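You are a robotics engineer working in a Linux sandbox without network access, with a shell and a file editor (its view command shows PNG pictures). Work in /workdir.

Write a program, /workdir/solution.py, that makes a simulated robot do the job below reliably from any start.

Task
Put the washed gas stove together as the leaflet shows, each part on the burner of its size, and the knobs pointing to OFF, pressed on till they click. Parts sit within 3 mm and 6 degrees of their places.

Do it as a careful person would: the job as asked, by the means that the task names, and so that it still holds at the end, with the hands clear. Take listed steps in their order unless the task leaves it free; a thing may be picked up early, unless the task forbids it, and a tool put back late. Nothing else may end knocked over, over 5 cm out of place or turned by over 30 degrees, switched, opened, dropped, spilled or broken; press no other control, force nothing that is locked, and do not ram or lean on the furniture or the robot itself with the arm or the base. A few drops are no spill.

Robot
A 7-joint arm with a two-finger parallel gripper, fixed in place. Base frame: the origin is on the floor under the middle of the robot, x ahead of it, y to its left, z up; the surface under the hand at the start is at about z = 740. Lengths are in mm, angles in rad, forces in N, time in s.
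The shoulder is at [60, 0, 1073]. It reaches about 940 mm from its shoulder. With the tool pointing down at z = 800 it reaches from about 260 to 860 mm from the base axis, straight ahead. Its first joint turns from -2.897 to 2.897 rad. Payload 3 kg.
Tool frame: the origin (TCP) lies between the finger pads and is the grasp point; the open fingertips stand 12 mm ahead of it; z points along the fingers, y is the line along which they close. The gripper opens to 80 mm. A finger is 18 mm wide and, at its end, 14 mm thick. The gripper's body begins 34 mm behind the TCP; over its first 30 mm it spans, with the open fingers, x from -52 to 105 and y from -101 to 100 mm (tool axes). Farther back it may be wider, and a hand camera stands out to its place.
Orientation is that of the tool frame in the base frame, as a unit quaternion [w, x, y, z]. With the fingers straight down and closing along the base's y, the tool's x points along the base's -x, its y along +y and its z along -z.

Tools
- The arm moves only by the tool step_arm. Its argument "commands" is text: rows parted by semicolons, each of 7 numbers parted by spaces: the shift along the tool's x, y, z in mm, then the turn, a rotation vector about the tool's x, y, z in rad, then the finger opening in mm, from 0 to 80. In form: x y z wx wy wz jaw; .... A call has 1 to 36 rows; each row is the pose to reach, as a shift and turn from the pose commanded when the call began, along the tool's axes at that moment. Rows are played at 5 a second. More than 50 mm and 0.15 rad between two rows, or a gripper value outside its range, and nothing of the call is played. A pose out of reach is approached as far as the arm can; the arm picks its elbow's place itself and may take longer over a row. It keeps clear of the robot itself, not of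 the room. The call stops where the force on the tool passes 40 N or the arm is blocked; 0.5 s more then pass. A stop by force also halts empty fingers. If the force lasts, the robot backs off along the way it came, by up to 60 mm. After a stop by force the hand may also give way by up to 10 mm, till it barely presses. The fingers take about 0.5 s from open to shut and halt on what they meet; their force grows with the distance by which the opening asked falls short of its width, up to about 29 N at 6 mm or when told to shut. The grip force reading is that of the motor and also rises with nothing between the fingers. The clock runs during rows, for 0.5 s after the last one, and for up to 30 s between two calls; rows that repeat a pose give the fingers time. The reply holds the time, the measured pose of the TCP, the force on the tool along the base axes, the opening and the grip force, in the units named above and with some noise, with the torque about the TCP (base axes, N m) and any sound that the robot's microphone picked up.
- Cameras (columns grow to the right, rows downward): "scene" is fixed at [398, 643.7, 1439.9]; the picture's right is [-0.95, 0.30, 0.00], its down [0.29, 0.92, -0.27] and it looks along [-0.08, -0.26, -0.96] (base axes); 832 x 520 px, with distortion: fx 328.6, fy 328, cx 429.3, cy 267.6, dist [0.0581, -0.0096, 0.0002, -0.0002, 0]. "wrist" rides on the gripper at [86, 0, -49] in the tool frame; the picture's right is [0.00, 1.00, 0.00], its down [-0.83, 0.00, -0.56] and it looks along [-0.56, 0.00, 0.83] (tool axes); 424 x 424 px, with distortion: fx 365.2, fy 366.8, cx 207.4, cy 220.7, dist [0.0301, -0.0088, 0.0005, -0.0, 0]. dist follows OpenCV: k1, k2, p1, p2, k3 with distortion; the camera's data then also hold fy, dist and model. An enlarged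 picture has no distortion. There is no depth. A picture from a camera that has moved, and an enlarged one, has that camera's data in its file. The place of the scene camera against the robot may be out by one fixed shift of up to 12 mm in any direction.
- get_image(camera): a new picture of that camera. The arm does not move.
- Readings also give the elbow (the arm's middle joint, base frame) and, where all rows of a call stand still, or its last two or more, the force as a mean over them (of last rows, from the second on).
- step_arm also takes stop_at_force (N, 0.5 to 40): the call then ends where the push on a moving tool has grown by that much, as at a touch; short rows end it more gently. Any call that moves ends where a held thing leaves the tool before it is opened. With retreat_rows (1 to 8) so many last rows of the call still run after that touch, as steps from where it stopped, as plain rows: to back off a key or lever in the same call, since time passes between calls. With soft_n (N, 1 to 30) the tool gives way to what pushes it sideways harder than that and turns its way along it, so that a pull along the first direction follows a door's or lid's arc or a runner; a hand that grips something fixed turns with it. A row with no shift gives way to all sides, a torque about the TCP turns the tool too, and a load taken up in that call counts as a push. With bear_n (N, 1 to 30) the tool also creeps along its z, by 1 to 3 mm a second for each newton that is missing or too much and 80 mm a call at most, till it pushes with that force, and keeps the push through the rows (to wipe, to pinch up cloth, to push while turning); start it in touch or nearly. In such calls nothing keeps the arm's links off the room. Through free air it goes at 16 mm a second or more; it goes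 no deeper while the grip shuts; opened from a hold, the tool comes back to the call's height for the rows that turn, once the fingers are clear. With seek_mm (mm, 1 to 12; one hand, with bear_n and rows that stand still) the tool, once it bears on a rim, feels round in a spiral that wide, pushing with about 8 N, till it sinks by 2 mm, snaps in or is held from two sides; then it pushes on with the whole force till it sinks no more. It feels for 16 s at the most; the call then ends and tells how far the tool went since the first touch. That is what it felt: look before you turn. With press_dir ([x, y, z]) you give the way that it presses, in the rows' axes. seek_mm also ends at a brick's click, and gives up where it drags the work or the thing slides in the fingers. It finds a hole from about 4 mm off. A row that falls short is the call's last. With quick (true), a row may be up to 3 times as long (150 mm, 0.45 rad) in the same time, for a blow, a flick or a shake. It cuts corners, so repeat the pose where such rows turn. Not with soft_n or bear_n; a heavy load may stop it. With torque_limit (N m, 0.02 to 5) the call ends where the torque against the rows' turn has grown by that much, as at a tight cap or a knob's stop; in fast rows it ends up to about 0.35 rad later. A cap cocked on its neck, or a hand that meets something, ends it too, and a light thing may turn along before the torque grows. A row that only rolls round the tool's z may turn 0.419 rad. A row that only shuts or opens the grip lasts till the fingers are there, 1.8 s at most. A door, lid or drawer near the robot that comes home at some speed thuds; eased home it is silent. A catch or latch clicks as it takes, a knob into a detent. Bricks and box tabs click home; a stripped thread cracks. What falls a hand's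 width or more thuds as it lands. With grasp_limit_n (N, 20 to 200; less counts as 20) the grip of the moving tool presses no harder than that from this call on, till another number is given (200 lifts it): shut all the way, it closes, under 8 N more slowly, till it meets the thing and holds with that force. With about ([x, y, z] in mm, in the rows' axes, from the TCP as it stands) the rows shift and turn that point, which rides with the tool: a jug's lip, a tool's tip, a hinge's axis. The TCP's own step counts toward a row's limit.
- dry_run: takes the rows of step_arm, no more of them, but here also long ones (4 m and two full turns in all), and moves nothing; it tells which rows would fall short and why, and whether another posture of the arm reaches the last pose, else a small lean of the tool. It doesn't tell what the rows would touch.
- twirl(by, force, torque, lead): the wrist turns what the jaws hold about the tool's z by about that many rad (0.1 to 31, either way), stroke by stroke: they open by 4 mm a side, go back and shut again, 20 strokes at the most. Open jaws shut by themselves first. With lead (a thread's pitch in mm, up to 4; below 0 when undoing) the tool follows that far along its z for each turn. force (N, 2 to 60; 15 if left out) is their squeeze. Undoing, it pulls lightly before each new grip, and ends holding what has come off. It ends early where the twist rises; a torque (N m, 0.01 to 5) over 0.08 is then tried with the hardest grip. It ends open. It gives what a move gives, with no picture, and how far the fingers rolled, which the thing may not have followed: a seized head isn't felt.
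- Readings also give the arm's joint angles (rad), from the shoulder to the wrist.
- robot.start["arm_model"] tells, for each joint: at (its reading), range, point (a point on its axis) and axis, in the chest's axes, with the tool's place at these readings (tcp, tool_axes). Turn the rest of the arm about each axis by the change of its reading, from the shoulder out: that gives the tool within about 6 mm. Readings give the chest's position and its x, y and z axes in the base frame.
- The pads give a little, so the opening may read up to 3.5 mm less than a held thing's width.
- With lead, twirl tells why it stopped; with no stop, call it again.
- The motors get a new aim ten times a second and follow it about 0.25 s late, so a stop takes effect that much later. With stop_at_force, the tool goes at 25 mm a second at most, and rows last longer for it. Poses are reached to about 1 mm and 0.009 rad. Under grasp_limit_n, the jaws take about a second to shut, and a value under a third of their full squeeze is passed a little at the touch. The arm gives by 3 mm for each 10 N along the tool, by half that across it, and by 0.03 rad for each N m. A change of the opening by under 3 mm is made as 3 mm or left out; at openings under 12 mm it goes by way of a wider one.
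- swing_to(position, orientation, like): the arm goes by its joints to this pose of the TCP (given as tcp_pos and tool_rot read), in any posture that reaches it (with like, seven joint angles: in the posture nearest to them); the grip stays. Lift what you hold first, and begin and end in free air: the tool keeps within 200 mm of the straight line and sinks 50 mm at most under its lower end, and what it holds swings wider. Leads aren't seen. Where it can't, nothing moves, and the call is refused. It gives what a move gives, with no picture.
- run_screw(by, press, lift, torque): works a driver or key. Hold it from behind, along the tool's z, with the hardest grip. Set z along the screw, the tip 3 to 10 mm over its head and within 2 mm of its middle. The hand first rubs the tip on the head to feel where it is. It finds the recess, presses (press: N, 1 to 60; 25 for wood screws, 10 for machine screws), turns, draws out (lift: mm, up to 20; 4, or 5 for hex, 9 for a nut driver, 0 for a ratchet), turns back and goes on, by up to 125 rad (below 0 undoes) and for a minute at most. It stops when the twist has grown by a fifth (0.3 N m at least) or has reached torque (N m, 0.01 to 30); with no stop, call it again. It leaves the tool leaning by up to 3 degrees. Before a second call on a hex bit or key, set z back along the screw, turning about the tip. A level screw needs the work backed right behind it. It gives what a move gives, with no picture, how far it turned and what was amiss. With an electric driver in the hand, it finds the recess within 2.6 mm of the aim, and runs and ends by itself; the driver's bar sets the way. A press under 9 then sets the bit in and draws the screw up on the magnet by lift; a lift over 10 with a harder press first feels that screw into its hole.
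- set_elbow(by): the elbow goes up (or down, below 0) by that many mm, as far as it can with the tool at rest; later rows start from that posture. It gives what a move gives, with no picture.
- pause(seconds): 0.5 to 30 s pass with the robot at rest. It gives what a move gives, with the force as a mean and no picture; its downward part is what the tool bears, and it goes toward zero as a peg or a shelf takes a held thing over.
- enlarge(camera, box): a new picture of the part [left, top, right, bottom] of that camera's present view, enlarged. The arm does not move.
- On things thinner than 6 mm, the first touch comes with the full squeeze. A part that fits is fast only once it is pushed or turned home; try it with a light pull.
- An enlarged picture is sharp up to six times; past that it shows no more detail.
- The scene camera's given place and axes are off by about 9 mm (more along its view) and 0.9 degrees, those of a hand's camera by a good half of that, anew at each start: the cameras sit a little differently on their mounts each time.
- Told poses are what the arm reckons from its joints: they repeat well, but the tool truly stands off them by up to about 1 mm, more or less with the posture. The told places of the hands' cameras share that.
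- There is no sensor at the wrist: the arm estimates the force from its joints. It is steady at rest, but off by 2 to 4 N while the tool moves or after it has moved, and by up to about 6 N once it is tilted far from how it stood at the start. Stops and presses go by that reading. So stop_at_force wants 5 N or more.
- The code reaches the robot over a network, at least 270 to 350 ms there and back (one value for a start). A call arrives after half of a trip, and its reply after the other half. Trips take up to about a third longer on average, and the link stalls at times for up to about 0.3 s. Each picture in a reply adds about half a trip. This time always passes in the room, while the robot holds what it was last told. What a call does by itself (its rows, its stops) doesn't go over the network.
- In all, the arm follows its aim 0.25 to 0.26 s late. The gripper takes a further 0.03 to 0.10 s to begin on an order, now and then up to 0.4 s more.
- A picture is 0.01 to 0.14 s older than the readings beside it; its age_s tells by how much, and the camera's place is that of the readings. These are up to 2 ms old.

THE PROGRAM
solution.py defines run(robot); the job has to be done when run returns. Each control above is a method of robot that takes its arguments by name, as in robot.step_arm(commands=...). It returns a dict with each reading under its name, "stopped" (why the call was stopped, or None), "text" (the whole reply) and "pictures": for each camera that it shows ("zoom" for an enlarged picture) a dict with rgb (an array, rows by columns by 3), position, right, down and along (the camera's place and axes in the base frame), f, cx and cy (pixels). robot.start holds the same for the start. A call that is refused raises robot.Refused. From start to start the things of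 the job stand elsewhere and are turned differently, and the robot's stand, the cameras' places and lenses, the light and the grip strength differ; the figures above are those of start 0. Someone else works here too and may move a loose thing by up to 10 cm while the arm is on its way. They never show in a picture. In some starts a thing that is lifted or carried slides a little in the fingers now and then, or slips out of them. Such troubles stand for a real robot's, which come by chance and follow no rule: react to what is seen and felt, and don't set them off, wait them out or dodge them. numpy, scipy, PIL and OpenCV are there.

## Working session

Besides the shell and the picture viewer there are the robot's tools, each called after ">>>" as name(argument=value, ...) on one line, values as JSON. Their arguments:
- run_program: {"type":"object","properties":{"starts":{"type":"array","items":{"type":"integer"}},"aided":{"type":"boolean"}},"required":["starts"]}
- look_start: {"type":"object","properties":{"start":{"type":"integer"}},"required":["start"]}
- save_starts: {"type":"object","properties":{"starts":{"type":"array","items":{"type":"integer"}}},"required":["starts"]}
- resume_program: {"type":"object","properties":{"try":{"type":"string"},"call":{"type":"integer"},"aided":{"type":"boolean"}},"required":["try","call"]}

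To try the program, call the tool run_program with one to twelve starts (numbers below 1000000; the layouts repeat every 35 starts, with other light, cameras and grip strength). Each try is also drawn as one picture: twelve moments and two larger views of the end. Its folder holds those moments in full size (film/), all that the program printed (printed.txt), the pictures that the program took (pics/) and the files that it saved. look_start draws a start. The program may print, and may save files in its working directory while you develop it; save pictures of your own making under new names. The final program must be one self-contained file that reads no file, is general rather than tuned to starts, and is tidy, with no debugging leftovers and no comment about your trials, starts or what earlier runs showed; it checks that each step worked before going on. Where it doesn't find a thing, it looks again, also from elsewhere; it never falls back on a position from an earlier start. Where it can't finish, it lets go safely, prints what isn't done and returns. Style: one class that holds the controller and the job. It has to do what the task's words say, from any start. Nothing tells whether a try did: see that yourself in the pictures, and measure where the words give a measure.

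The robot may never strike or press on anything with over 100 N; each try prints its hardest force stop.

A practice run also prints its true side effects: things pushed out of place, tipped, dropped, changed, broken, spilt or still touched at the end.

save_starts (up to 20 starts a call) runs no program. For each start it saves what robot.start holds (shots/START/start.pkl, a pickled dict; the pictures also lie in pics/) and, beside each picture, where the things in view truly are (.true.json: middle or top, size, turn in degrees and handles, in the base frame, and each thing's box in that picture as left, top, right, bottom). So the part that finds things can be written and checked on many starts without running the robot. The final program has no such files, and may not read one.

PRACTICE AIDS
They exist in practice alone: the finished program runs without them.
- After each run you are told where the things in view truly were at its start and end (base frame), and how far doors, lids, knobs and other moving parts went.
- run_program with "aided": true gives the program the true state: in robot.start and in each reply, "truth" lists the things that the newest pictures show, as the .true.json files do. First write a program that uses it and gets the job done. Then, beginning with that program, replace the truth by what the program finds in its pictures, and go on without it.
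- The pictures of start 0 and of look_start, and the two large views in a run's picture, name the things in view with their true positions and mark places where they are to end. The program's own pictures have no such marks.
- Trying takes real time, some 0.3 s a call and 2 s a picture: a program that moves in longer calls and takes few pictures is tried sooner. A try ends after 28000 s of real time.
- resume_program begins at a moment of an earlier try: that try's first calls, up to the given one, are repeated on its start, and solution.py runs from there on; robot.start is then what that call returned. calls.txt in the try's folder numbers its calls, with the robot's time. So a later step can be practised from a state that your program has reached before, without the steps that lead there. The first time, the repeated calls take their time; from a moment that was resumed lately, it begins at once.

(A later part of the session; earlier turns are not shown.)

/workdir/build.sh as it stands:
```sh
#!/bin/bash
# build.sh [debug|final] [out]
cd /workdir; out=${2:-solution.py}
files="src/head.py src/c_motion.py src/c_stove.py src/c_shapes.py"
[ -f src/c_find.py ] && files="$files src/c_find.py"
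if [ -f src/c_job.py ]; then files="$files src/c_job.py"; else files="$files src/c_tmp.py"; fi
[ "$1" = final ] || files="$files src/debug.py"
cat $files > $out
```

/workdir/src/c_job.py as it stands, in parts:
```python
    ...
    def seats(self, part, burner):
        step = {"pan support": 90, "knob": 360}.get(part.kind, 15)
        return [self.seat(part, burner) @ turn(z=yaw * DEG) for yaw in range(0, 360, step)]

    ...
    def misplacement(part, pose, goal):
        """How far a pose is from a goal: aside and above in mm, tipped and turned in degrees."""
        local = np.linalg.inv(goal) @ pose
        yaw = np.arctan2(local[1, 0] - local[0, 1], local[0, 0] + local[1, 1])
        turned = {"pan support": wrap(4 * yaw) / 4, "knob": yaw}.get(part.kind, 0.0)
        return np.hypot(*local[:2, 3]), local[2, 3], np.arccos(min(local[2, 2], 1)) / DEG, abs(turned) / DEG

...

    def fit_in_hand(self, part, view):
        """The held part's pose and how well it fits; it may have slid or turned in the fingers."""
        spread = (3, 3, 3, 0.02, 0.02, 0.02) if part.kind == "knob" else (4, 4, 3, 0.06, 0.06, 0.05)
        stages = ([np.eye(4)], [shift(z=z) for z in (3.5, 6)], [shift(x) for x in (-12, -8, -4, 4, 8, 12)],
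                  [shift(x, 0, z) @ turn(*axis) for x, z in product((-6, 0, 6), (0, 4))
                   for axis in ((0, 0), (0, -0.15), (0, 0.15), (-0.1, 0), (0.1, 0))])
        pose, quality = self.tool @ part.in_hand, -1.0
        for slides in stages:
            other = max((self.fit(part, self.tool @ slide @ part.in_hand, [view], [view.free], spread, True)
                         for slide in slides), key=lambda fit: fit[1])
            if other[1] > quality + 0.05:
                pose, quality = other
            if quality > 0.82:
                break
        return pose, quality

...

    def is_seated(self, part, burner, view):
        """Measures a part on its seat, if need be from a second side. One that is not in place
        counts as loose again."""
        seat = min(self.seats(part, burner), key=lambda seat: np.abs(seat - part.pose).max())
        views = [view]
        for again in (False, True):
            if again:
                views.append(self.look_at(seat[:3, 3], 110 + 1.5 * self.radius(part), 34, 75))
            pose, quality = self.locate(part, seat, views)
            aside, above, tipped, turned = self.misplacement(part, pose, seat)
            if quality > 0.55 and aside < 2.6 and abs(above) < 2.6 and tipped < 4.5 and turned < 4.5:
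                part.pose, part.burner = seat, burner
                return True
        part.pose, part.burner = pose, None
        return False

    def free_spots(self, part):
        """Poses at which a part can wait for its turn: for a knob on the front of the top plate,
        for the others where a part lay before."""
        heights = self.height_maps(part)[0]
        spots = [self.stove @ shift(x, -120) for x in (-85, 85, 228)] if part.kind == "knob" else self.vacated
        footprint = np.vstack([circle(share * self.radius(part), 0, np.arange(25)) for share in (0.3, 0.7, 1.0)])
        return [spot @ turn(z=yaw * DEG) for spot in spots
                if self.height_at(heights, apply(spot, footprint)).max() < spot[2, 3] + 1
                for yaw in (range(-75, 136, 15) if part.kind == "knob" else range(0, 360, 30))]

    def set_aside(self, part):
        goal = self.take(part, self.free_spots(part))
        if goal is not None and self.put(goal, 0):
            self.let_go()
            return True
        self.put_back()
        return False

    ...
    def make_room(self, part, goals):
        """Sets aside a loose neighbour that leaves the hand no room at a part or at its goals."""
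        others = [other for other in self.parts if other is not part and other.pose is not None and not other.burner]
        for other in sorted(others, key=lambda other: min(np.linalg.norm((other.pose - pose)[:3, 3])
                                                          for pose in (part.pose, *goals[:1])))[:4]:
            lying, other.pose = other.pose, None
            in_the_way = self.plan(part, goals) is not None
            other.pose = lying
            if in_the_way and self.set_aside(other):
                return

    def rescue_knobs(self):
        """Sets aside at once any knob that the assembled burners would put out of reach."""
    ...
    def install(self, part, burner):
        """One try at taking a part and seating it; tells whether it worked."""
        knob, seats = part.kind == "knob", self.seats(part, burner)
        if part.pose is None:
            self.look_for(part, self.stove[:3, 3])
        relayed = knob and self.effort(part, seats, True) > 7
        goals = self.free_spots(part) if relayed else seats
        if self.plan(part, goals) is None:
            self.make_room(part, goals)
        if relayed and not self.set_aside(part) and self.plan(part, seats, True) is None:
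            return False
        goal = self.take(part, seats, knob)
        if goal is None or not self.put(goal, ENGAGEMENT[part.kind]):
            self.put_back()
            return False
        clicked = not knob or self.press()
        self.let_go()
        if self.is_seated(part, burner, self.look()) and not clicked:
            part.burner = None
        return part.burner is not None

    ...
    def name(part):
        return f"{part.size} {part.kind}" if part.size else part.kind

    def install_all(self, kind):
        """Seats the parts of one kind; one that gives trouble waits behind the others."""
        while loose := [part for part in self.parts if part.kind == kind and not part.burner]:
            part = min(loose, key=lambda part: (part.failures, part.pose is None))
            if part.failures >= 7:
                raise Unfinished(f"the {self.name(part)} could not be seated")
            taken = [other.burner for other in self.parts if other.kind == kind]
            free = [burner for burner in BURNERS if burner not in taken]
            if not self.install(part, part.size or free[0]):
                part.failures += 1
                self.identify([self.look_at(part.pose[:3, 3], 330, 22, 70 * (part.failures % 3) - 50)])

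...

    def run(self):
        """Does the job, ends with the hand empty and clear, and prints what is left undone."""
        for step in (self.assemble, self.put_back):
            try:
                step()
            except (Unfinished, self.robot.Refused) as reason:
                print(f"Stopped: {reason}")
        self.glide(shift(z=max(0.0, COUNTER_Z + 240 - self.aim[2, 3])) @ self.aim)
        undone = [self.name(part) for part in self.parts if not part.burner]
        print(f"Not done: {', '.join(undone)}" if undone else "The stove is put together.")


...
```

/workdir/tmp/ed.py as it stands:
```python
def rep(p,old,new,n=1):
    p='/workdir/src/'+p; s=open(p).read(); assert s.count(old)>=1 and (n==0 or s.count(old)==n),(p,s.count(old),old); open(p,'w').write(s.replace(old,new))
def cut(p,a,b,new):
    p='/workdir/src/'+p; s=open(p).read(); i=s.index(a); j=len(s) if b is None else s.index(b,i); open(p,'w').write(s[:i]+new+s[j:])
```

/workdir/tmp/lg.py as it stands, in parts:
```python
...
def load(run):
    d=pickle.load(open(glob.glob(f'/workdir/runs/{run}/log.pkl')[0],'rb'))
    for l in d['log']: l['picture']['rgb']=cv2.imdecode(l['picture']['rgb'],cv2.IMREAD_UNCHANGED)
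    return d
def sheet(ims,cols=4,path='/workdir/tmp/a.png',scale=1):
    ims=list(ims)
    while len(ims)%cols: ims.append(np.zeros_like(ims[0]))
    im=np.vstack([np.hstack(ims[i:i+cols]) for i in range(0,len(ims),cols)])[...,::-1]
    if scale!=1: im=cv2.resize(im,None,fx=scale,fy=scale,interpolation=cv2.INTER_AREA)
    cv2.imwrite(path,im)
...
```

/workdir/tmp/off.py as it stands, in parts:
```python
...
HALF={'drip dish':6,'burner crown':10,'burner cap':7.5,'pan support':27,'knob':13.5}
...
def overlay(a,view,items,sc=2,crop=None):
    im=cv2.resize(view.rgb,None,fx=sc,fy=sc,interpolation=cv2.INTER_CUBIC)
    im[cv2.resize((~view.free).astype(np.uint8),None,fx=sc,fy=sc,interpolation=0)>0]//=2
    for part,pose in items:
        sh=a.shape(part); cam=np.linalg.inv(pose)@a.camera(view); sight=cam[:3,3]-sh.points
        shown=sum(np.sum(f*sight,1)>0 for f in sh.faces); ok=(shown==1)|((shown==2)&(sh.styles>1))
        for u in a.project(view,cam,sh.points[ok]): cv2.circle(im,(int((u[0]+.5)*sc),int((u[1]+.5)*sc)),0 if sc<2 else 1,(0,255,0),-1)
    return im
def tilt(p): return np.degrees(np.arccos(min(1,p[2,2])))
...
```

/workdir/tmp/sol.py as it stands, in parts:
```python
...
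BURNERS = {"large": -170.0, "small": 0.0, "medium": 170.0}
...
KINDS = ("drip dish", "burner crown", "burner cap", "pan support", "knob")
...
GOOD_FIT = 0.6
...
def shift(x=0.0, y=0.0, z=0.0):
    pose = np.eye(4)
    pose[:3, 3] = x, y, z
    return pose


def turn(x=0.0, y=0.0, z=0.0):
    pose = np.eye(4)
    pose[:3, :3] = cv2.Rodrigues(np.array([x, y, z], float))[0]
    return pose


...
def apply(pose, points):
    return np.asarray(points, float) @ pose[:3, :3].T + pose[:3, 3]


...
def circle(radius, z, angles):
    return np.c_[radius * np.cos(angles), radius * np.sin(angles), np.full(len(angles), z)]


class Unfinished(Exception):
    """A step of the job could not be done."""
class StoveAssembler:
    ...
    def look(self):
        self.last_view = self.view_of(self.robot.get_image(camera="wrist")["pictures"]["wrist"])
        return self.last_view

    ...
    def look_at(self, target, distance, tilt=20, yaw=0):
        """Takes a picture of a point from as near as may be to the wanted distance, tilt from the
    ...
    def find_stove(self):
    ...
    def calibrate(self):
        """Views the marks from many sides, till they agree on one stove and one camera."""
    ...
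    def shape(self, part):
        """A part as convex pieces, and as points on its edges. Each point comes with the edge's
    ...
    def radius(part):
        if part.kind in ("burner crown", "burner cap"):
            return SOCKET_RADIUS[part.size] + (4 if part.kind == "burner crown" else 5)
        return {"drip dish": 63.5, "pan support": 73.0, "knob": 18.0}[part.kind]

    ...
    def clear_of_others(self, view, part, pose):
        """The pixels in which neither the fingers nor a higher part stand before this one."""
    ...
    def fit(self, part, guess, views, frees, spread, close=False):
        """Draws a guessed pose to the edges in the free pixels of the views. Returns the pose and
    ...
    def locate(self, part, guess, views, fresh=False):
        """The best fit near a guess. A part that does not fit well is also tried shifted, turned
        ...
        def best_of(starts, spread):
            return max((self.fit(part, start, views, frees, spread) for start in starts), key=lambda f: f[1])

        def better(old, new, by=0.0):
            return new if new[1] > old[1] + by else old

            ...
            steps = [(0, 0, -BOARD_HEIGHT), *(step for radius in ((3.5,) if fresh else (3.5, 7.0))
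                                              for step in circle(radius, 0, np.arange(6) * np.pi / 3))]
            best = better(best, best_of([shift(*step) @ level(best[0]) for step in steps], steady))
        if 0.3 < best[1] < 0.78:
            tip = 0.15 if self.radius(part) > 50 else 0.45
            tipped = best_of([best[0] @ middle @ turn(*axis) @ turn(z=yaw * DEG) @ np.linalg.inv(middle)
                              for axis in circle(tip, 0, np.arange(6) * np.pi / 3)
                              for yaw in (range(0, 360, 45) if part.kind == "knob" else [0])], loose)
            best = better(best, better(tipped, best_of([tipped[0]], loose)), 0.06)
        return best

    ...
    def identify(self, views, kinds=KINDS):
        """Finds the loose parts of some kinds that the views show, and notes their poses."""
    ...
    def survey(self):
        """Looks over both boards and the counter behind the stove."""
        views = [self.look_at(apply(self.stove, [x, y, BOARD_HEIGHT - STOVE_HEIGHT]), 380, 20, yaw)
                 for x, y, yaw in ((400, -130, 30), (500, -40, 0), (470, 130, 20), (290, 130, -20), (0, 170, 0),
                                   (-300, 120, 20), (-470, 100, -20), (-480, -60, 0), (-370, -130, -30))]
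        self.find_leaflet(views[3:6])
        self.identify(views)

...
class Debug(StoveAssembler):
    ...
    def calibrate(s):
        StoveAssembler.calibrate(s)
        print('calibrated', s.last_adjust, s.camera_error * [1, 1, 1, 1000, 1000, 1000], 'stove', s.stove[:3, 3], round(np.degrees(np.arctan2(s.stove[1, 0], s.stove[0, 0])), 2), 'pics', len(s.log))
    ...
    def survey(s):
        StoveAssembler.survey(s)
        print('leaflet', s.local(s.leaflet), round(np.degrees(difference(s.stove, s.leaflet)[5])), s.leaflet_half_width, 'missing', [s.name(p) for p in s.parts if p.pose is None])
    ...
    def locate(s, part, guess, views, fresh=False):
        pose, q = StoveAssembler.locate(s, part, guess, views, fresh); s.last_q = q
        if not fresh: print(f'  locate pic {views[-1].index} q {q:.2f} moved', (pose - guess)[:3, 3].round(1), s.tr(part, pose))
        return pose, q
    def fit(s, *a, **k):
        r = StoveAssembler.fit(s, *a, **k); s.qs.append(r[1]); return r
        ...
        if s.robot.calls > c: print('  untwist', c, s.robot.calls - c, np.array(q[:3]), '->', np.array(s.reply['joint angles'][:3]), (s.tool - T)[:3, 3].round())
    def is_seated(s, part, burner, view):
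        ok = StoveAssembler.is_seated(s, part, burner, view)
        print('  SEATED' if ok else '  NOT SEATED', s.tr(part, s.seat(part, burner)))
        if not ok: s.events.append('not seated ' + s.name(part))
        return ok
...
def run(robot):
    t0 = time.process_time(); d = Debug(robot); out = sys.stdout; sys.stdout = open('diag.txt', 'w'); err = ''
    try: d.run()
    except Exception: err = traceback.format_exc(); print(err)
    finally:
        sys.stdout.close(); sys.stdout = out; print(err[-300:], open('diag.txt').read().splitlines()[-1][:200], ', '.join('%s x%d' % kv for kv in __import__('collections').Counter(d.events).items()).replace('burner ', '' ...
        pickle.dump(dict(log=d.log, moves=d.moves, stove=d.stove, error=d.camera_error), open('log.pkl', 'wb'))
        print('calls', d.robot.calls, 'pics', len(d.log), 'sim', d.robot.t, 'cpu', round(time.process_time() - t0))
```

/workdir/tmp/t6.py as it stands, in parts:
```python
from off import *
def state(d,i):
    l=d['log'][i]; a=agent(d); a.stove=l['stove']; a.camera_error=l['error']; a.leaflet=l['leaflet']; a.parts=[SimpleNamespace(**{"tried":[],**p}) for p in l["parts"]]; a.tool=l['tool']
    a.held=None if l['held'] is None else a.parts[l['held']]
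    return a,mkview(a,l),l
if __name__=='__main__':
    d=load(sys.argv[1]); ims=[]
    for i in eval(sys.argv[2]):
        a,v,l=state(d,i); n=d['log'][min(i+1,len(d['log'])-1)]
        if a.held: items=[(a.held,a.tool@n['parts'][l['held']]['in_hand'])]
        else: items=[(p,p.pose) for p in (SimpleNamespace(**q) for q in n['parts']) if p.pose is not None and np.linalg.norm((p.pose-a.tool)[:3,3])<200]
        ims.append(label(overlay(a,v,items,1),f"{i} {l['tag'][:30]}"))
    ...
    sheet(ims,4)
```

View /workdir/tmp/a.png

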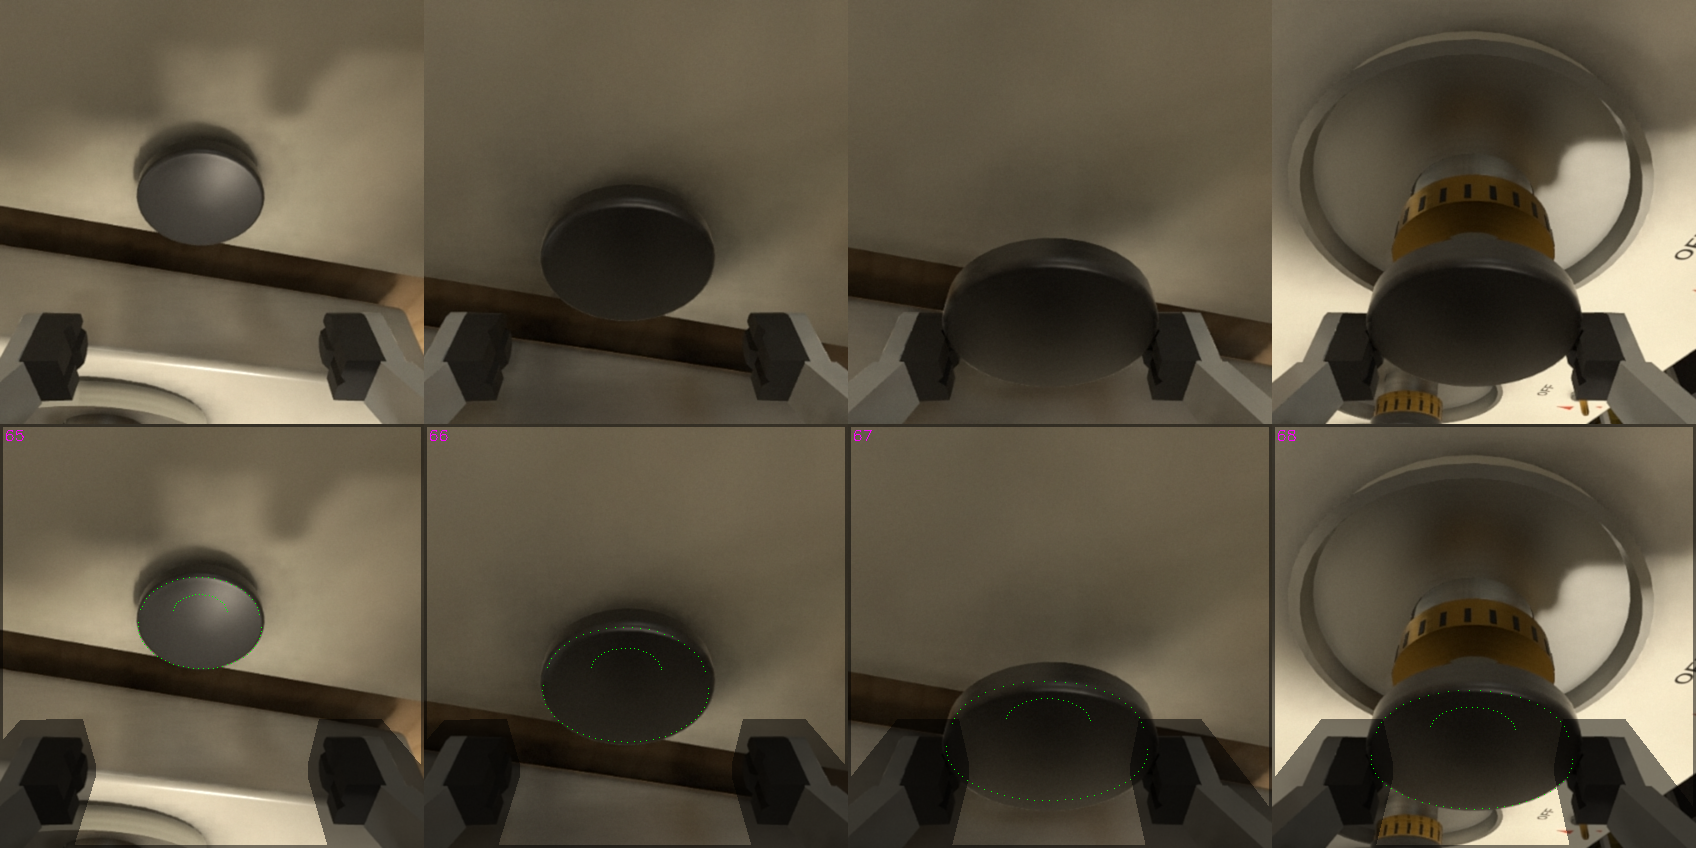

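```bash
cd /workdir/tmp && cat > t15.py <<'E'
# replay of close looks: approach (A), still_there (S), load (L), seated (V)
from t6 import *
import glob,re
np.set_printoptions(suppress=True,precision=1,linewidth=200)
def cases(globs):
  for g in globs:
    for r in sorted(glob.glob('/workdir/runs/'+g)):
        d=load(r.split('/')[-1]); L=d['log']
        for i,l in enumerate(L[:-1]):
            if not l['tag'].startswith('approach') or not l['truth']: continue
            n=L[i+1]; ch=[k for k in range(15) if l['parts'][k]['pose'] is not None and n['parts'][k]['pose'] is not None and not np.array_equal(l['parts'][k]['pose'],n['parts'][k]['pose'])]
            if len(ch)==1: yield r.split('/')[-1],d,i,ch[0]
def err(a,part,pose,truth):
    c=apply(pose,[0,0,HALF[part.kind]]); T=[t for t in truth if t['name'].endswith(a.name(part))]
    t=min(T,key=lambda t:np.linalg.norm(c-t['centre'])); return c-t['centre'],t['tilt']
if __name__=='__main__':
    R={}
    for run,d,i,k in cases(sys.argv[2:]):
        a,v,l=state(d,i); part=a.parts[k]
        if not re.search(sys.argv[1],part.kind): continue
        pose,q=a.locate(part,part.pose,[v]); e,tt=err(a,part,pose,l['truth']); e0,_=err(a,part,part.pose,l['truth'])
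        R.setdefault(part.kind,[]).append([np.hypot(*e[:2]),abs(e[2]-0.6),abs(tilt(pose)-tt),q])
        if np.hypot(*e[:2])>2.2 or abs(tilt(pose)-tt)>2.5 or q<0.66: print(run,i,a.name(part),'q %.2f'%q,'err',e,'guess err',e0,'tilt %.1f/%d'%(tilt(pose),tt))
    for k,v in R.items(): v=np.array(v); print(k,len(v),'xy',np.percentile(v[:,0],[50,90,100]),'z',np.percentile(v[:,1],[50,90,100]),'tilt',np.percentile(v[:,2],[50,90,100]),'q %.2f %.2f'%tuple(np.percentile(v[:,3],[0,50])))
E
export OMP_NUM_THREADS=1; time python t15.py . "015*" "017*" "018*" "020*"
```

```text
017_start6 50 large burner cap q 0.84 err [1.5 2.8 0.6] guess err [1.9 1.4 0.3] tilt 0.1/0
018_start18 62 medium burner cap q 0.83 err [-1.8  2.   0.4] guess err [-1.4  1.7  0.4] tilt 0.7/0
018_start18 77 pan support q 0.79 err [-2.   1.   0.3] guess err [-2.2  0.9 -0.3] tilt 0.4/0
018_start18 82 knob q 0.95 err [ 0.8  2.8 -0.7] guess err [-0.7  2.5  0. ] tilt 0.2/0
018_start2 111 knob q 0.81 err [ 1.8  1.4 -1.2] guess err [ 3.6  2.8 -4.1] tilt 23.0/25
018_start3 62 medium burner cap q 0.88 err [-2.3  0.5 -1.1] guess err [-0.5 -0.5  0.7] tilt 3.3/0
018_start7 92 knob q 0.87 err [-0.7 -0.9  0.9] guess err [-0.9 -0.4  1.5] tilt 25.5/22
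020_start14 62 medium burner cap q 0.89 err [-1.8  6.6 -0.7] guess err [-0.1 -0.1  1.8] tilt 5.6/0
020_start18 61 small burner cap q 0.83 err [-2.   2.1 -1. ] guess err [-0.6  2.1 -0.1] tilt 0.0/0
020_start18 66 medium burner cap q 0.88 err [-1.6  2.1 -0.2] guess err [-1.1  1.5 -0.1] tilt 0.6/0
020_start18 86 knob q 0.94 err [ 1.   2.7 -1.2] guess err [-0.4  2.2 -0.5] tilt 0.2/0
020_start9 65 medium burner cap q 0.92 err [-1.6  7.3 -1.7] guess err [-0.3  0.9  1.6] tilt 5.2/0
drip dish 70 xy [0.7 1.4 2.1] z [0.3 1.  1.7] tilt [0.1 0.2 0.5] q 0.84 0.91
burner crown 59 xy [0.7 1.5 2. ] z [0.4 0.9 1.1] tilt [0.2 0.4 1.5] q 0.85 0.96
burner cap 62 xy [1.  2.3 7.4] z [0.6 1.5 2.3] tilt [0.4 0.7 5.6] q 0.78 0.87
pan support 58 xy [0.7 1.6 2.2] z [0.4 0.9 1.3] tilt [0.9 1.3 1.3] q 0.74 0.78
knob 86 xy [0.9 1.8 2.9] z [0.6 1.4 1.9] tilt [0.2 0.5 3.5] q 0.76 0.93
real	0m45.128s
user	0m44.422s
sys	0m0.255s
```

```bash
cd /workdir/tmp && export OMP_NUM_THREADS=1; cat > t16.py <<'E'
from t15 import *
for run,i in (('020_start9',65),('020_start14',62),('018_start3',62),('017_start6',50)):
    d=load(run); a,v,l=state(d,i); part=a.parts[6 if i==50 else 8]; free=a.clear_of_others(v,part,part.pose); print(run)
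    for sp in ((15,15,4,.04,.04,.3),(15,15,3,.015,.015,.3)):
        out=[]
        for step in [(0,0,0),(0,0,-8),*circle(3.5,0,np.arange(6)*np.pi/3),*circle(7,0,np.arange(6)*np.pi/3)]:
            p,q=a.fit(part,shift(*step)@part.pose,[v],[free],sp); e,_=err(a,part,p,l['truth']); out.append('%.2f:%.0f/%.0f/%.0f'%(q,np.hypot(*e[:2]),e[2],tilt(p)))
        print('  ',' '.join(out))
E
python t16.py
```

```text
020_start9
   0.70:3/0/0 0.59:7/-3/0 0.69:2/1/0 0.50:6/-1/1 0.48:7/-1/1 0.70:3/0/0 0.74:1/1/0 0.72:1/2/0 0.70:3/0/0 0.51:6/-1/1 0.50:7/-1/1 0.72:3/0/0 0.72:1/2/0 0.49:3/3/0
   0.70:2/1/0 0.58:9/-5/0 0.71:2/1/0 0.63:3/1/0 0.66:3/1/0 0.70:2/1/0 0.73:1/1/0 0.73:1/2/0 0.72:2/1/0 0.56:4/0/0 0.38:5/1/0 0.70:2/1/0 0.73:1/2/0 0.52:2/2/0
020_start14
   0.74:2/1/0 0.60:5/-2/1 0.73:2/1/0 0.71:4/0/0 0.75:3/1/0 0.74:2/1/0 0.75:0/2/1 0.74:0/2/1 0.74:2/1/0 0.70:4/-0/0 0.53:7/-1/1 0.75:3/1/0 0.74:0/2/1 0.52:3/4/1
   0.73:2/1/0 0.48:8/-4/0 0.73:1/1/0 0.73:2/1/0 0.73:2/1/0 0.74:2/1/0 0.73:1/2/0 0.74:0/2/0 0.72:1/1/0 0.70:3/1/0 0.69:3/1/0 0.73:2/1/0 0.73:0/2/0 0.53:2/3/0
018_start3
   0.77:1/0/0 0.55:5/-3/1 0.77:1/0/0 0.77:1/0/0 0.76:3/-0/0 0.75:2/-0/0 0.77:1/0/0 0.77:1/0/0 0.77:1/1/0 0.76:2/-0/0 0.61:5/-1/1 0.35:7/-1/0 0.77:1/0/0 0.77:1/1/0
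   0.74:1/0/0 0.40:8/-6/0 0.75:1/0/0 0.75:1/0/0 0.76:2/-0/0 0.75:2/0/0 0.74:1/0/0 0.74:1/0/0 0.75:1/1/0 0.75:2/0/0 0.75:3/-0/0 0.52:5/-0/0 0.74:1/0/0 0.75:1/1/0
017_start6
   0.82:3/1/0 0.64:6/-3/1 0.83:3/1/0 0.85:3/1/0 0.85:3/1/0 0.81:2/1/0 0.81:2/1/0 0.82:3/1/0 0.84:3/1/0 0.81:4/-0/1 0.80:5/-0/1 0.81:3/1/0 0.82:2/1/0 0.81:2/1/0
   0.84:3/1/0 0.52:8/-6/0 0.84:3/1/0 0.84:3/1/0 0.85:3/1/0 0.84:3/1/0 0.84:3/1/0 0.84:3/1/0 0.84:3/1/0 0.85:3/1/0 0.84:3/1/0 0.84:3/1/0 0.82:3/1/0 0.82:3/1/0
```

```bash
cd /workdir/tmp && grep -h -A3 "left the tool" ../runs/01[5-8]*/diag.txt ../runs/02*/diag.txt | grep -E "left the|found" | sed -e 's/the held thing left the tool; the commanded pose is now the measured one//' | cut -c1-140; grep -h -B1 -A3 "LOOKFOR" ../runs/01[5-8]*/diag.txt ../runs/02*/diag.txt | grep -E "load.*False" | cut -c1-100; OMP_NUM_THREADS=1 python - <<'E'
from t15 import *
R={}
for r in sorted(glob.glob('/workdir/runs/01[78]*')+glob.glob('/workdir/runs/020*')):
    d=load(r.split('/')[-1]); L=d['log']; idx=[i for i,l in enumerate(L) if l['tag'].startswith('look_at<inspect')]
    for i,b in zip(idx,BURNERS):
        a,v,l=state(d,i)
        for part in a.parts[:9]:
            if part.burner==b:
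                seat=a.seat(part,b); pose,q=a.locate(part,seat,[v]); R.setdefault(part.kind,[]).append([q,*a.misplacement(part,pose,seat)[:3]])
np.set_printoptions(precision=2)
for k,v in R.items(): v=np.abs(np.array(v)); print(k,len(v),'q',np.percentile(v[:,0],[0,10,50]),'aside',np.percentile(v[:,1],[50,90,100]),'above',np.percentile(v[:,2],[50,90,100]),'tip',np.percentile(v[:,3],[50,90,100]))
E
```

```text
   ! 140 take install ['stopped in row 13: '] [ 54. 584. 800.]
  found [-402. -161.  -59.] vs truth [ 0.3  0.6 -0.9] tilt 0.2/0 dyaw 0.0
   ! 263 travel put ['heard: thud', 'stopped in row 15: '] [670. 274. 904.]
  found [291.  61. -58.] vs truth [ 0.8 -0.4  0.1] tilt 0.2/0 dyaw -1.0
   ! 185 travel put ['stopped in row 4: '] [657. 107. 847.]
  found [320.  -5. -59.] vs truth [ 1.7  1.3 -0.3] tilt 0.3/0 dyaw 0.0
   ! 245 travel put ['stopped in row 5: '] [196. 584. 906.]
  found [-373.  -34.  -58.] vs truth [ 0.  -0.3  0.1] tilt 0.3/0 dyaw 0.2
   ! 275 travel put ['heard: thud', 'stopped in row 11: '] [714. 134. 903.]
  found [397.  72. -58.] vs truth [0.4 0.3 0.2] tilt 0.1/0 dyaw -0.4
   ! 159 travel put ['stopped in row 3: '] [720. 155. 842.]
  found [329.  81. -59.] vs truth [ 1.  -1.3  0.4] tilt 0.1/0 dyaw 0.0
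   ! 145 take install ['stopped in row 9: '] [ 498. -485.  781.]
  found [415.   4. -59.] vs truth [-0.  -0.4  0.3] tilt 0.2/0 dyaw 0.0
   ! 216 take install ['stopped in row 13: '] [-22. 656. 834.]
  found [-528. -118.  -58.] vs truth [ 0.1 -0.4  0.7] tilt 0.1/0 dyaw 0.1
   ! 335 travel carry ['heard: thud', 'stopped in row 6: '] [824. 191. 899.]
  found [426. 119. -59.] vs truth [0.  0.1 0.5] tilt 0.0/0 dyaw 1.6
  load pic 30 False w 0.0 q 0.42/0.50 off [0.2 0.4 0.4] [ 0.1 -0.2  0.2] 
  load pic 23 False w 0.0 q 0.35/0.45 off [-0.4 -0.9 -1.1] [ 0.1 -0.2  0.1] 
  load pic 55 False w 0.0 q 0.88/0.88 off [ 0.3 -0.2 -0. ] [ 0.   0.1 -0.1] 
  load pic 95 False w 0.0 q 0.54/0.89 off [0.7 0.3 0.4] [-0.3 -0.   0.3] 
  load pic 70 False w 0.0 q 0.88/0.88 off [ 0.  -0.3  0.8] [ 0.1  0.2 -0.1] 
  load pic 90 False w 0.0 q 0.56/0.89 off [-0.7 -0.2 -0.6] [0.6 0.9 0.3] 
  load pic 100 False w 0.0 q 0.42/0.64 off [ 0.4 -0.4  0.5] [ 0.  -0.  -0.1] 
  load pic 60 False w 0.0 q 0.95/0.96 off [ 0.1 -0.6 -0.8] [-0.1 -0.2  0.2] 
  load pic 55 False w 2.1 q 0.95/0.98 off [-0.3  0.7 -0.3] [-0.2  0.3 -0. ] 
  load pic 80 False w 0.0 q 0.60/0.88 off [ 0.2 -0.  -1. ] [ 0.2 -0.2  0.3] 
  load pic 113 False w 0.0 q 0.64/0.95 off [-0.  -0.7  0.1] [ 0.1 -0.2 -0.1] 
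drip dish 48 q [0.83 0.86 0.88] aside [0.95 1.32 1.51] above [0.21 0.35 0.59] tip [0.1  0.18 0.27]
burner crown 48 q [0. 0. 0.] aside [0. 0. 0.] above [0. 0. 0.] tip [0. 0. 0.]
burner cap 48 q [0.79 0.85 0.91] aside [1.05 1.65 4.26] above [0.47 0.75 7.26] tip [0.09 0.17 0.23]
```

```bash
cd /workdir/tmp && export OMP_NUM_THREADS=1; cat > t17.py <<'E'
from t15 import *
ims=[]
for run,i in (('018_start1',90),('018_start3',89),('020_start4',78),('020_start4',87)):
    d=load(run); a,v,l=state(d,i); part=a.held; print(run,i,(a.tool@part.in_hand)[:3,2], 'centre in hand',apply(part.in_hand,[0,0,27]))
    for sp in ((4,4,3,.06,.06,.05),(3,3,3,.1,.1,.05)):
        out=[]
        for z in (0,4):
          for ax in ((0,0),(0,-.08),(0,.08),(0,-.15),(0,.15),(.1,0),(-.1,0)):
            p,q=a.fit(part,a.tool@shift(z=z)@turn(*ax)@part.in_hand,[v],[v.free],sp,True); e,tt=err(a,part,p,l['truth']); out.append((q,'%.2f:%.1f/%.0f/%.0f'%(q,np.hypot(*e[:2]),e[2],tilt(p)),p))
        print('  ',tt,' '.join(o[1] for o in out))
    ims.append(overlay(a,v,[(part,max(out,key=lambda o:o[0])[2])],1))
sheet(ims,4)
E
python t17.py
```

```text
018_start1 90 [-0. -0.  1.] centre in hand [-36.9  -0.2  32.6]
   4 0.58:1.5/1/2 0.41:1.2/6/5 0.63:1.6/0/4 0.25:5.5/9/9 0.45:1.6/-3/8 0.40:3.3/2/6 0.39:2.1/2/5 0.60:1.7/0/3 0.38:1.6/3/4 0.54:2.0/-2/6 0.31:2.1/5/10 0.38:2.4/-7/11 0.40:5.0/-0/6 0.39:3.4/-1/6
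   4 0.59:1.5/1/3 0.38:1.3/5/6 0.64:1.6/0/4 0.23:5.3/9/9 0.42:1.5/-3/9 0.40:3.5/2/6 0.39:2.2/2/5 0.60:1.8/-0/3 0.34:2.0/3/5 0.53:2.0/-2/6 0.26:3.1/5/12 0.37:2.1/-7/11 0.40:4.9/-0/6 0.39:3.3/-0/6
018_start3 89 [-0.  0.  1.] centre in hand [-44.6  -0.6  24.8]
   6 0.55:1.5/4/1 0.46:1.4/7/5 0.64:1.1/2/5 0.33:6.8/12/8 0.51:0.9/-2/9 0.46:2.7/3/6 0.39:0.2/4/7 0.57:1.0/1/3 0.43:1.1/4/3 0.60:1.0/0/5 0.35:4.5/8/8 0.45:1.3/-5/12 0.51:3.9/-0/7 0.44:1.8/1/6
   6 0.54:1.4/4/1 0.43:1.5/7/8 0.64:1.0/2/5 0.36:6.0/12/8 0.48:0.8/-2/10 0.47:2.8/4/7 0.40:0.5/4/8 0.59:1.0/1/4 0.44:1.3/3/3 0.61:1.0/0/6 0.36:4.7/8/9 0.43:1.1/-5/12 0.53:3.8/0/7 0.44:1.8/1/6
020_start4 78 [0. 0. 1.] centre in hand [-43.7   0.   24.9]
   5 0.66:1.5/4/1 0.38:2.4/8/5 0.71:1.0/2/4 0.33:5.7/11/9 0.53:0.5/-2/8 0.39:1.9/3/7 0.45:1.8/4/6 0.68:0.8/2/3 0.47:0.6/4/4 0.55:0.5/-1/6 0.38:3.7/7/9 0.46:0.7/-5/11 0.46:1.4/1/7 0.41:1.7/1/6
   5 0.64:1.4/4/1 0.40:2.7/8/4 0.71:1.0/2/4 0.31:5.9/11/8 0.48:0.9/-1/8 0.43:1.5/3/8 0.45:1.7/4/7 0.68:0.7/1/3 0.44:0.2/4/6 0.56:0.5/-1/6 0.36:3.7/7/10 0.44:0.5/-5/11 0.47:1.2/1/8 0.42:1.7/1/7
020_start4 87 [ 0. -0.  1.] centre in hand [-43.9   1.3  19.5]
   5 0.69:1.1/5/0 0.53:1.7/8/5 0.73:0.4/2/4 0.34:5.7/13/9 0.63:0.4/-0/8 0.43:1.0/5/5 0.41:1.5/5/6 0.66:0.4/2/3 0.53:0.9/5/3 0.64:1.1/-1/6 0.40:3.3/9/9 0.51:1.1/-3/9 0.39:1.1/1/6 0.42:1.8/2/7
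   5 0.69:1.0/5/0 0.48:1.7/8/7 0.72:0.4/2/4 0.33:4.7/12/9 0.62:0.5/0/8 0.41:0.6/5/5 0.40:1.7/5/7 0.66:0.4/2/3 0.53:0.6/4/3 0.64:1.0/-1/6 0.38:3.3/9/9 0.48:0.9/-3/10 0.40:1.1/1/6 0.43:1.9/1/7
```

View /workdir/tmp/a.png

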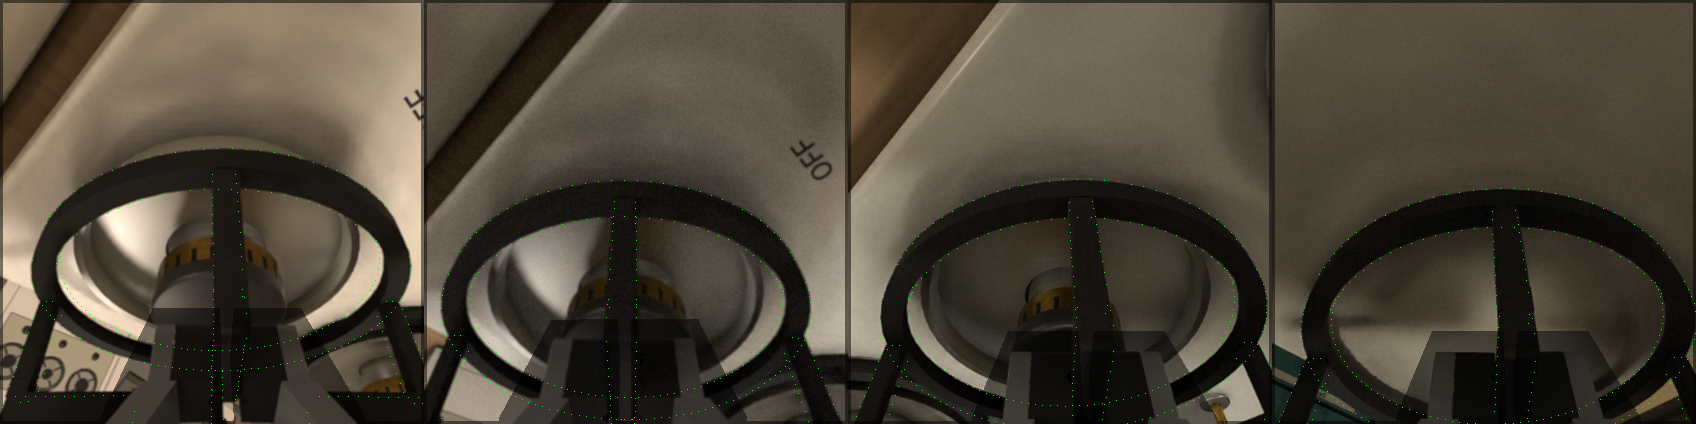

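```bash
cd /workdir/tmp && export OMP_NUM_THREADS=1; cat > t18.py <<'E'
from t15 import *
R={}
for g in sys.argv[2:]:
  for r in sorted(glob.glob('/workdir/runs/'+g)):
    run=r.split('/')[-1]; d=load(run); L=d['log']
    for i,l in enumerate(L[:-1]):
        if l['held'] is None or not l['tag'].startswith('check_load') or not l['truth']: continue
        a,v,l=state(d,i); part=a.held
        if not re.search(sys.argv[1],part.kind) or not [t for t in l['truth'] if t['name'].endswith(a.name(part))]: continue
        e0,_=err(a,part,a.tool@part.in_hand,l['truth'])
        if np.linalg.norm(e0)>20 or (run,part.kind)==('020_start9','burner cap'): continue
        pose,q=a.fit_in_hand(part,v)
        if q<=GOOD_FIT: pose=a.tool@part.in_hand
        e,tt=err(a,part,pose,l['truth'])
        R.setdefault(part.kind,[]).append([np.hypot(*e[:2]),abs(e[2]-0.6),abs(tilt(pose)-tt),q])
        if np.hypot(*e[:2])>2.9 or abs(tilt(pose)-tt)>3 or q<0.6: print(run,i,a.name(part),l['tag'].split('<')[2],'q %.2f'%q,'err',e,'guess err',e0,'tilt %.1f/%d'%(tilt(pose),tt))
for k,v in R.items(): v=np.array(v); print(k,len(v),'xy',np.percentile(v[:,0],[50,90,100]),'z',np.percentile(v[:,1],[50,90,100]),'tilt',np.percentile(v[:,2],[50,90,100]),'q %.2f %.2f'%tuple(np.percentile(v[:,3],[0,50])))
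E
cp sol.py sol_old.py; (time python t18.py . "017*" "018_start[1235678]*" "020*") > o_old.txt 2>&1 &
sleep 2; cat > e5.py <<'E'
from ed import *
rep('c_find.py','''            best = better(best, better(tipped, best_of([tipped[0]], loose)), 0.06)
''','''            tipped = better(tipped, best_of([tipped[0]], loose))
            if tipped[0][2, 2] < np.cos(tip / 3):
                best = better(best, tipped, 0.06)
''')
rep('c_job.py','''        stages = ([np.eye(4)], [shift(z=z) for z in (3.5, 6)], [shift(x) for x in (-12, -8, -4, 4, 8, 12)],
''','''        stages = ([np.eye(4)], [shift(z=3.5), shift(z=6), turn(y=0.085), turn(y=-0.085)],
                  [shift(x) for x in (-12, -8, -4, 4, 8, 12)],
''')
rep('c_job.py','''        for slides in stages:
''','''        for slides, margin in zip(stages, (0.0, 0.03, 0.05, 0.05)):
''')
rep('c_job.py','if other[1] > quality + 0.05:','if other[1] > quality + margin:')
cut('c_job.py','    def is_seated','    def free_spots','''    def is_seated(self, part, burner, view, allowed):
        """Measures a part on its seat, if need be from a second side. One that is farther aside than
        allowed, or not down and straight, counts as loose again, as does all that rests on it."""
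        seat = min(self.seats(part, burner), key=lambda seat: np.abs(seat - part.pose).max())
        views = [view]
        for again in (False, True):
            if again:
                views.append(self.look_at(seat[:3, 3], 110 + 1.5 * self.radius(part), 34, 75))
            pose, quality = self.locate(part, seat, views)
            aside, above, tipped, turned = self.misplacement(part, pose, seat)
            if quality > 0.55 and aside < allowed and abs(above) < 2.6 and tipped < 4.5 and turned < 4.5:
                part.pose, part.burner = seat, burner
                return True
        part.pose, part.burner = pose, None
        for other in self.parts:
            if other.burner == burner and KINDS.index(part.kind) < KINDS.index(other.kind) < KINDS.index("knob"):
                other.burner = None
        return False

    def loose_parts(self, but=None):
        return [part for part in self.parts if not part.burner and part is not but]

    def blockers(self, part, burner):
        """The other loose parts that lie over a seat, the highest first."""
        seat = self.seat(part, burner)
        return sorted((other for other in self.loose_parts(part) if other.pose is not None
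                       and other.pose[2, 3] > self.stove[2, 3] - 20
                       and np.linalg.norm((other.pose - seat)[:2, 3]) < self.radius(part) + self.radius(other)),
                      key=lambda other: -apply(other.pose, self.shape(other).corners)[:, 2].max())

''')
rep('c_job.py','''        others = [other for other in self.parts if other is not part and other.pose is not None and not other.burner]
''','''        others = [other for other in self.loose_parts(part) if other.pose is not None]
''')
rep('c_job.py','''        relayed = knob and self.effort''','''        if not all(self.set_aside(other) for other in self.blockers(part, burner)):
            return False
        relayed = knob and self.effort''')
rep('c_job.py','''        if self.is_seated(part, burner, self.look()) and not clicked:''','''        if self.is_seated(part, burner, self.look(), 2.0 if part.failures < 3 else 2.7) and not clicked:''')
cut('c_job.py','    def install_all','    def run(self)','''    def install_all(self):
        """Seats the loose parts kind by kind; one that gives trouble waits behind the others of its kind."""
        while loose := self.loose_parts():
            part = min(loose, key=lambda part: (KINDS.index(part.kind), part.failures, part.pose is None))
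            if part.failures >= 7:
                raise Unfinished(f"the {self.name(part)} could not be seated")
            taken = [other.burner for other in self.parts if other.kind == part.kind]
            burner = part.size or min((burner for burner in BURNERS if burner not in taken),
                                      key=lambda burner: len(self.blockers(part, burner)))
            if not self.install(part, burner):
                part.failures += 1
                self.identify([self.look_at(part.pose[:3, 3], 330, 22, 70 * (part.failures % 3) - 50)])

    def inspect(self):
        """Looks at each burner once more; tells whether all is still in place. The crowns are hidden
        by now, but the caps rest on them."""
        for burner, x in BURNERS.items():
            view = self.look_at(apply(self.stove, [x, -50, 20]), 290, 20, 0)
            for part in self.parts:
                if part.burner == burner and part.kind != "burner crown":
                    self.is_seated(part, burner, view, 2.9)
        return not self.loose_parts()

    def assemble(self):
        self.find_stove()
        self.calibrate()
        self.survey()
        self.rescue_knobs()
        for _ in range(3):
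            self.install_all()
            if self.inspect():
                return

''')
rep('c_job.py','undone = [self.name(part) for part in self.parts if not part.burner]','undone = [self.name(part) for part in self.loose_parts()]')
rep('debug.py','def is_seated(s, part, burner, view):','def is_seated(s, part, burner, view, allowed):')
rep('debug.py','is_seated(s, part, burner, view)\n','is_seated(s, part, burner, view, allowed)\n')
rep('debug.py',""".replace(' x1', ''))""",""".replace(' x1,', ','))""")
E
python e5.py && ../build.sh debug tmp/sol.py && (time python t18.py . "017*" "018_start[1235678]*" "020*") > o_new.txt 2>&1; wait; cat o_old.txt o_new.txt | grep -v -E "^(user|sys|$)"
```

```text
018_start1 90 pan support put q 0.58 err [1.  2.  2.9] guess err [1.  2.  2.9] tilt 0.2/4
018_start18 29 small drip dish take q 0.85 err [ 3.3  3.8 -2.1] guess err [3.7 4.2 1. ] tilt 1.3/1
018_start3 73 small burner cap put q 0.69 err [ 2.3 -2.7  2.5] guess err [ 2.4 -3.   2.4] tilt 0.3/1
018_start7 94 knob take q 0.84 err [-1.   0.5 -0.3] guess err [-0.6  0.7  0.2] tilt 25.4/22
020_start11 63 small burner cap carry q 0.77 err [-3.7  4.1  2.3] guess err [-0.4  0.4  0.6] tilt 8.7/0
020_start14 64 medium burner cap take q 0.78 err [-0.8  3.  -0.6] guess err [-1.7  6.7 -1.4] tilt 3.5/0
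020_start14 65 medium burner cap carry q 0.81 err [-1.   2.4 -0.6] guess err [-1.3  2.8 -0.8] tilt 0.1/4
020_start18 89 knob carry q 0.87 err [-0.7  3.  -0.1] guess err [-0.7  3.1 -0.3] tilt 0.3/0
020_start4 78 pan support carry q 0.66 err [ 1.3 -0.8  4. ] guess err [-1.4  0.1  4.5] tilt 0.8/5
020_start4 87 pan support carry q 0.69 err [ 1.  -0.6  5.3] guess err [-1.3 -1.4  5.2] tilt 0.1/5
drip dish 116 xy [0.8 1.6 5. ] z [1.  2.  2.9] tilt [0.5 0.9 1.8] q 0.75 0.93
burner crown 114 xy [0.7 1.5 2. ] z [0.4 0.9 1.6] tilt [0.2 0.4 0.7] q 0.91 0.98
burner cap 112 xy [0.8 2.  5.5] z [0.7 1.4 2.7] tilt [0.7 1.1 8.7] q 0.62 0.91
pan support 115 xy [0.6 1.3 2.6] z [0.4 1.1 4.7] tilt [0.7 1.3 4.9] q 0.58 0.69
knob 175 xy [1.  1.8 3.1] z [0.8 1.6 2.6] tilt [0.2 0.9 3.4] q 0.68 0.96
real	1m38.102s
018_start18 29 small drip dish take q 0.85 err [ 3.3  3.8 -2.1] guess err [3.7 4.2 1. ] tilt 1.3/1
018_start3 73 small burner cap put q 0.69 err [ 2.3 -2.7  2.5] guess err [ 2.4 -3.   2.4] tilt 0.3/1
018_start7 94 knob take q 0.84 err [-1.   0.5 -0.3] guess err [-0.6  0.7  0.2] tilt 25.4/22
018_start8 94 knob take q 0.87 err [-0.6  0.1  0.4] guess err [ 0.   0.9 -0.2] tilt 19.3/16
020_start11 63 small burner cap carry q 0.77 err [-3.7  4.1  2.3] guess err [-0.4  0.4  0.6] tilt 8.7/0
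020_start11 64 small burner cap put q 0.90 err [-4.6  4.6  5.1] guess err [-3.7  4.   3.9] tilt 4.6/9
020_start14 54 large burner cap take q 0.86 err [-0.5 -2.1  0.4] guess err [-0.2 -1.4  0.6] tilt 4.3/0
020_start14 64 medium burner cap take q 0.74 err [-2.2  8.2 -1. ] guess err [-1.7  6.7 -1.4] tilt 1.0/0
020_start14 93 knob take q 0.83 err [ 3.6 -0.5 -2.5] guess err [ 0.6 -0.1  0.8] tilt 19.1/17
020_start18 89 knob carry q 0.87 err [-0.7  3.  -0.1] guess err [-0.7  3.1 -0.3] tilt 0.3/0
020_start4 101 knob take q 0.74 err [ 0.5 -0.3 -0. ] guess err [ 1.8 -0.6 -0.3] tilt 5.1/0
020_start4 102 knob carry q 0.85 err [-0.3  0.5 -0.6] guess err [-0.9  1.7 -0.4] tilt 4.9/1
drip dish 116 xy [0.8 1.6 5. ] z [1.  1.9 2.9] tilt [0.5 0.8 1.8] q 0.75 0.93
burner crown 114 xy [0.7 1.5 2. ] z [0.4 0.9 1.6] tilt [0.2 0.4 0.7] q 0.91 0.98
burner cap 112 xy [0.8 2.  8.5] z [0.6 1.5 4.5] tilt [0.7 1.2 8.7] q 0.62 0.91
pan support 115 xy [0.6 1.2 2.6] z [0.4 1.1 1.8] tilt [0.7 1.2 1.7] q 0.61 0.69
knob 175 xy [0.9 1.8 3.6] z [0.8 1.6 3.1] tilt [0.2 1.  5.1] q 0.74 0.96
real	1m36.092s
```

```bash
cd /workdir/tmp && export OMP_NUM_THREADS=1; cat > e6.py <<'E'
from ed import *
cut('c_job.py','    def fit_in_hand','        pose, quality = self.tool @ part.in_hand, -1.0','''    def fit_in_hand(self, part, view):
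        """The held part's pose and how well it fits. It may have slid in the fingers, and a wide
        one, which is held off its middle, may have drooped."""
        spread = (3, 3, 3, 0.02, 0.02, 0.02) if part.kind == "knob" else (4, 4, 3, 0.06, 0.06, 0.05)
        droops = [(0, -0.085), (0, 0.085), (-0.1, 0), (0.1, 0), (0, -0.17), (0, 0.17)] * (self.radius(part) > 50)
        stages = ([np.eye(4)], [shift(z=3.5), shift(z=6), *(turn(*axis) for axis in droops[:2])],
                  [shift(x) for x in (-12, -8, -4, 4, 8, 12)],
                  [shift(x, 0, z) @ turn(*axis) for x, z, axis in product((-6, 0, 6), (0, 4), [(0, 0), *droops])])
''')
E
python e6.py && ../build.sh debug tmp/sol.py && python t18.py . "017*" "018_start[1235678]*" "020*"
```

```text
018_start18 29 small drip dish take q 0.85 err [ 3.3  3.8 -2.1] guess err [3.7 4.2 1. ] tilt 1.3/1
018_start3 73 small burner cap put q 0.69 err [ 2.3 -2.7  2.5] guess err [ 2.4 -3.   2.4] tilt 0.3/1
018_start7 94 knob take q 0.84 err [-1.   0.5 -0.3] guess err [-0.6  0.7  0.2] tilt 25.4/22
020_start11 64 small burner cap put q 0.73 err [-3.8  3.9  4. ] guess err [-3.7  4.   3.9] tilt 0.3/9
020_start13 99 knob take q 0.51 err [-4.3  1.6  0.3] guess err [-4.3  1.6  0.3] tilt 24.9/31
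020_start14 64 medium burner cap take q 0.66 err [-1.9  8.1  0.2] guess err [-1.7  6.7 -1.4] tilt 5.4/0
020_start14 65 medium burner cap carry q 0.81 err [-1.   2.4 -0.6] guess err [-1.3  2.8 -0.8] tilt 0.1/4
020_start14 93 knob take q 0.83 err [ 3.6 -0.5 -2.5] guess err [ 0.6 -0.1  0.8] tilt 19.1/17
020_start18 89 knob carry q 0.87 err [-0.7  3.  -0.1] guess err [-0.7  3.1 -0.3] tilt 0.3/0
drip dish 116 xy [0.8 1.6 5. ] z [1.  1.9 2.9] tilt [0.5 0.8 1.8] q 0.75 0.93
burner crown 114 xy [0.7 1.5 2. ] z [0.4 0.9 1.6] tilt [0.2 0.4 0.7] q 0.91 0.98
burner cap 112 xy [0.8 2.  8.3] z [0.6 1.4 3.4] tilt [0.7 1.1 8.7] q 0.62 0.91
pan support 115 xy [0.6 1.2 2.6] z [0.4 1.1 1.8] tilt [0.7 1.2 1.7] q 0.61 0.69
knob 175 xy [1.  1.9 4.6] z [0.8 1.6 3.1] tilt [0.2 0.9 6.1] q 0.51 0.96
```

```bash
cd /workdir && ./build.sh debug && python -c "import solution"
```

```text
(no output)
```

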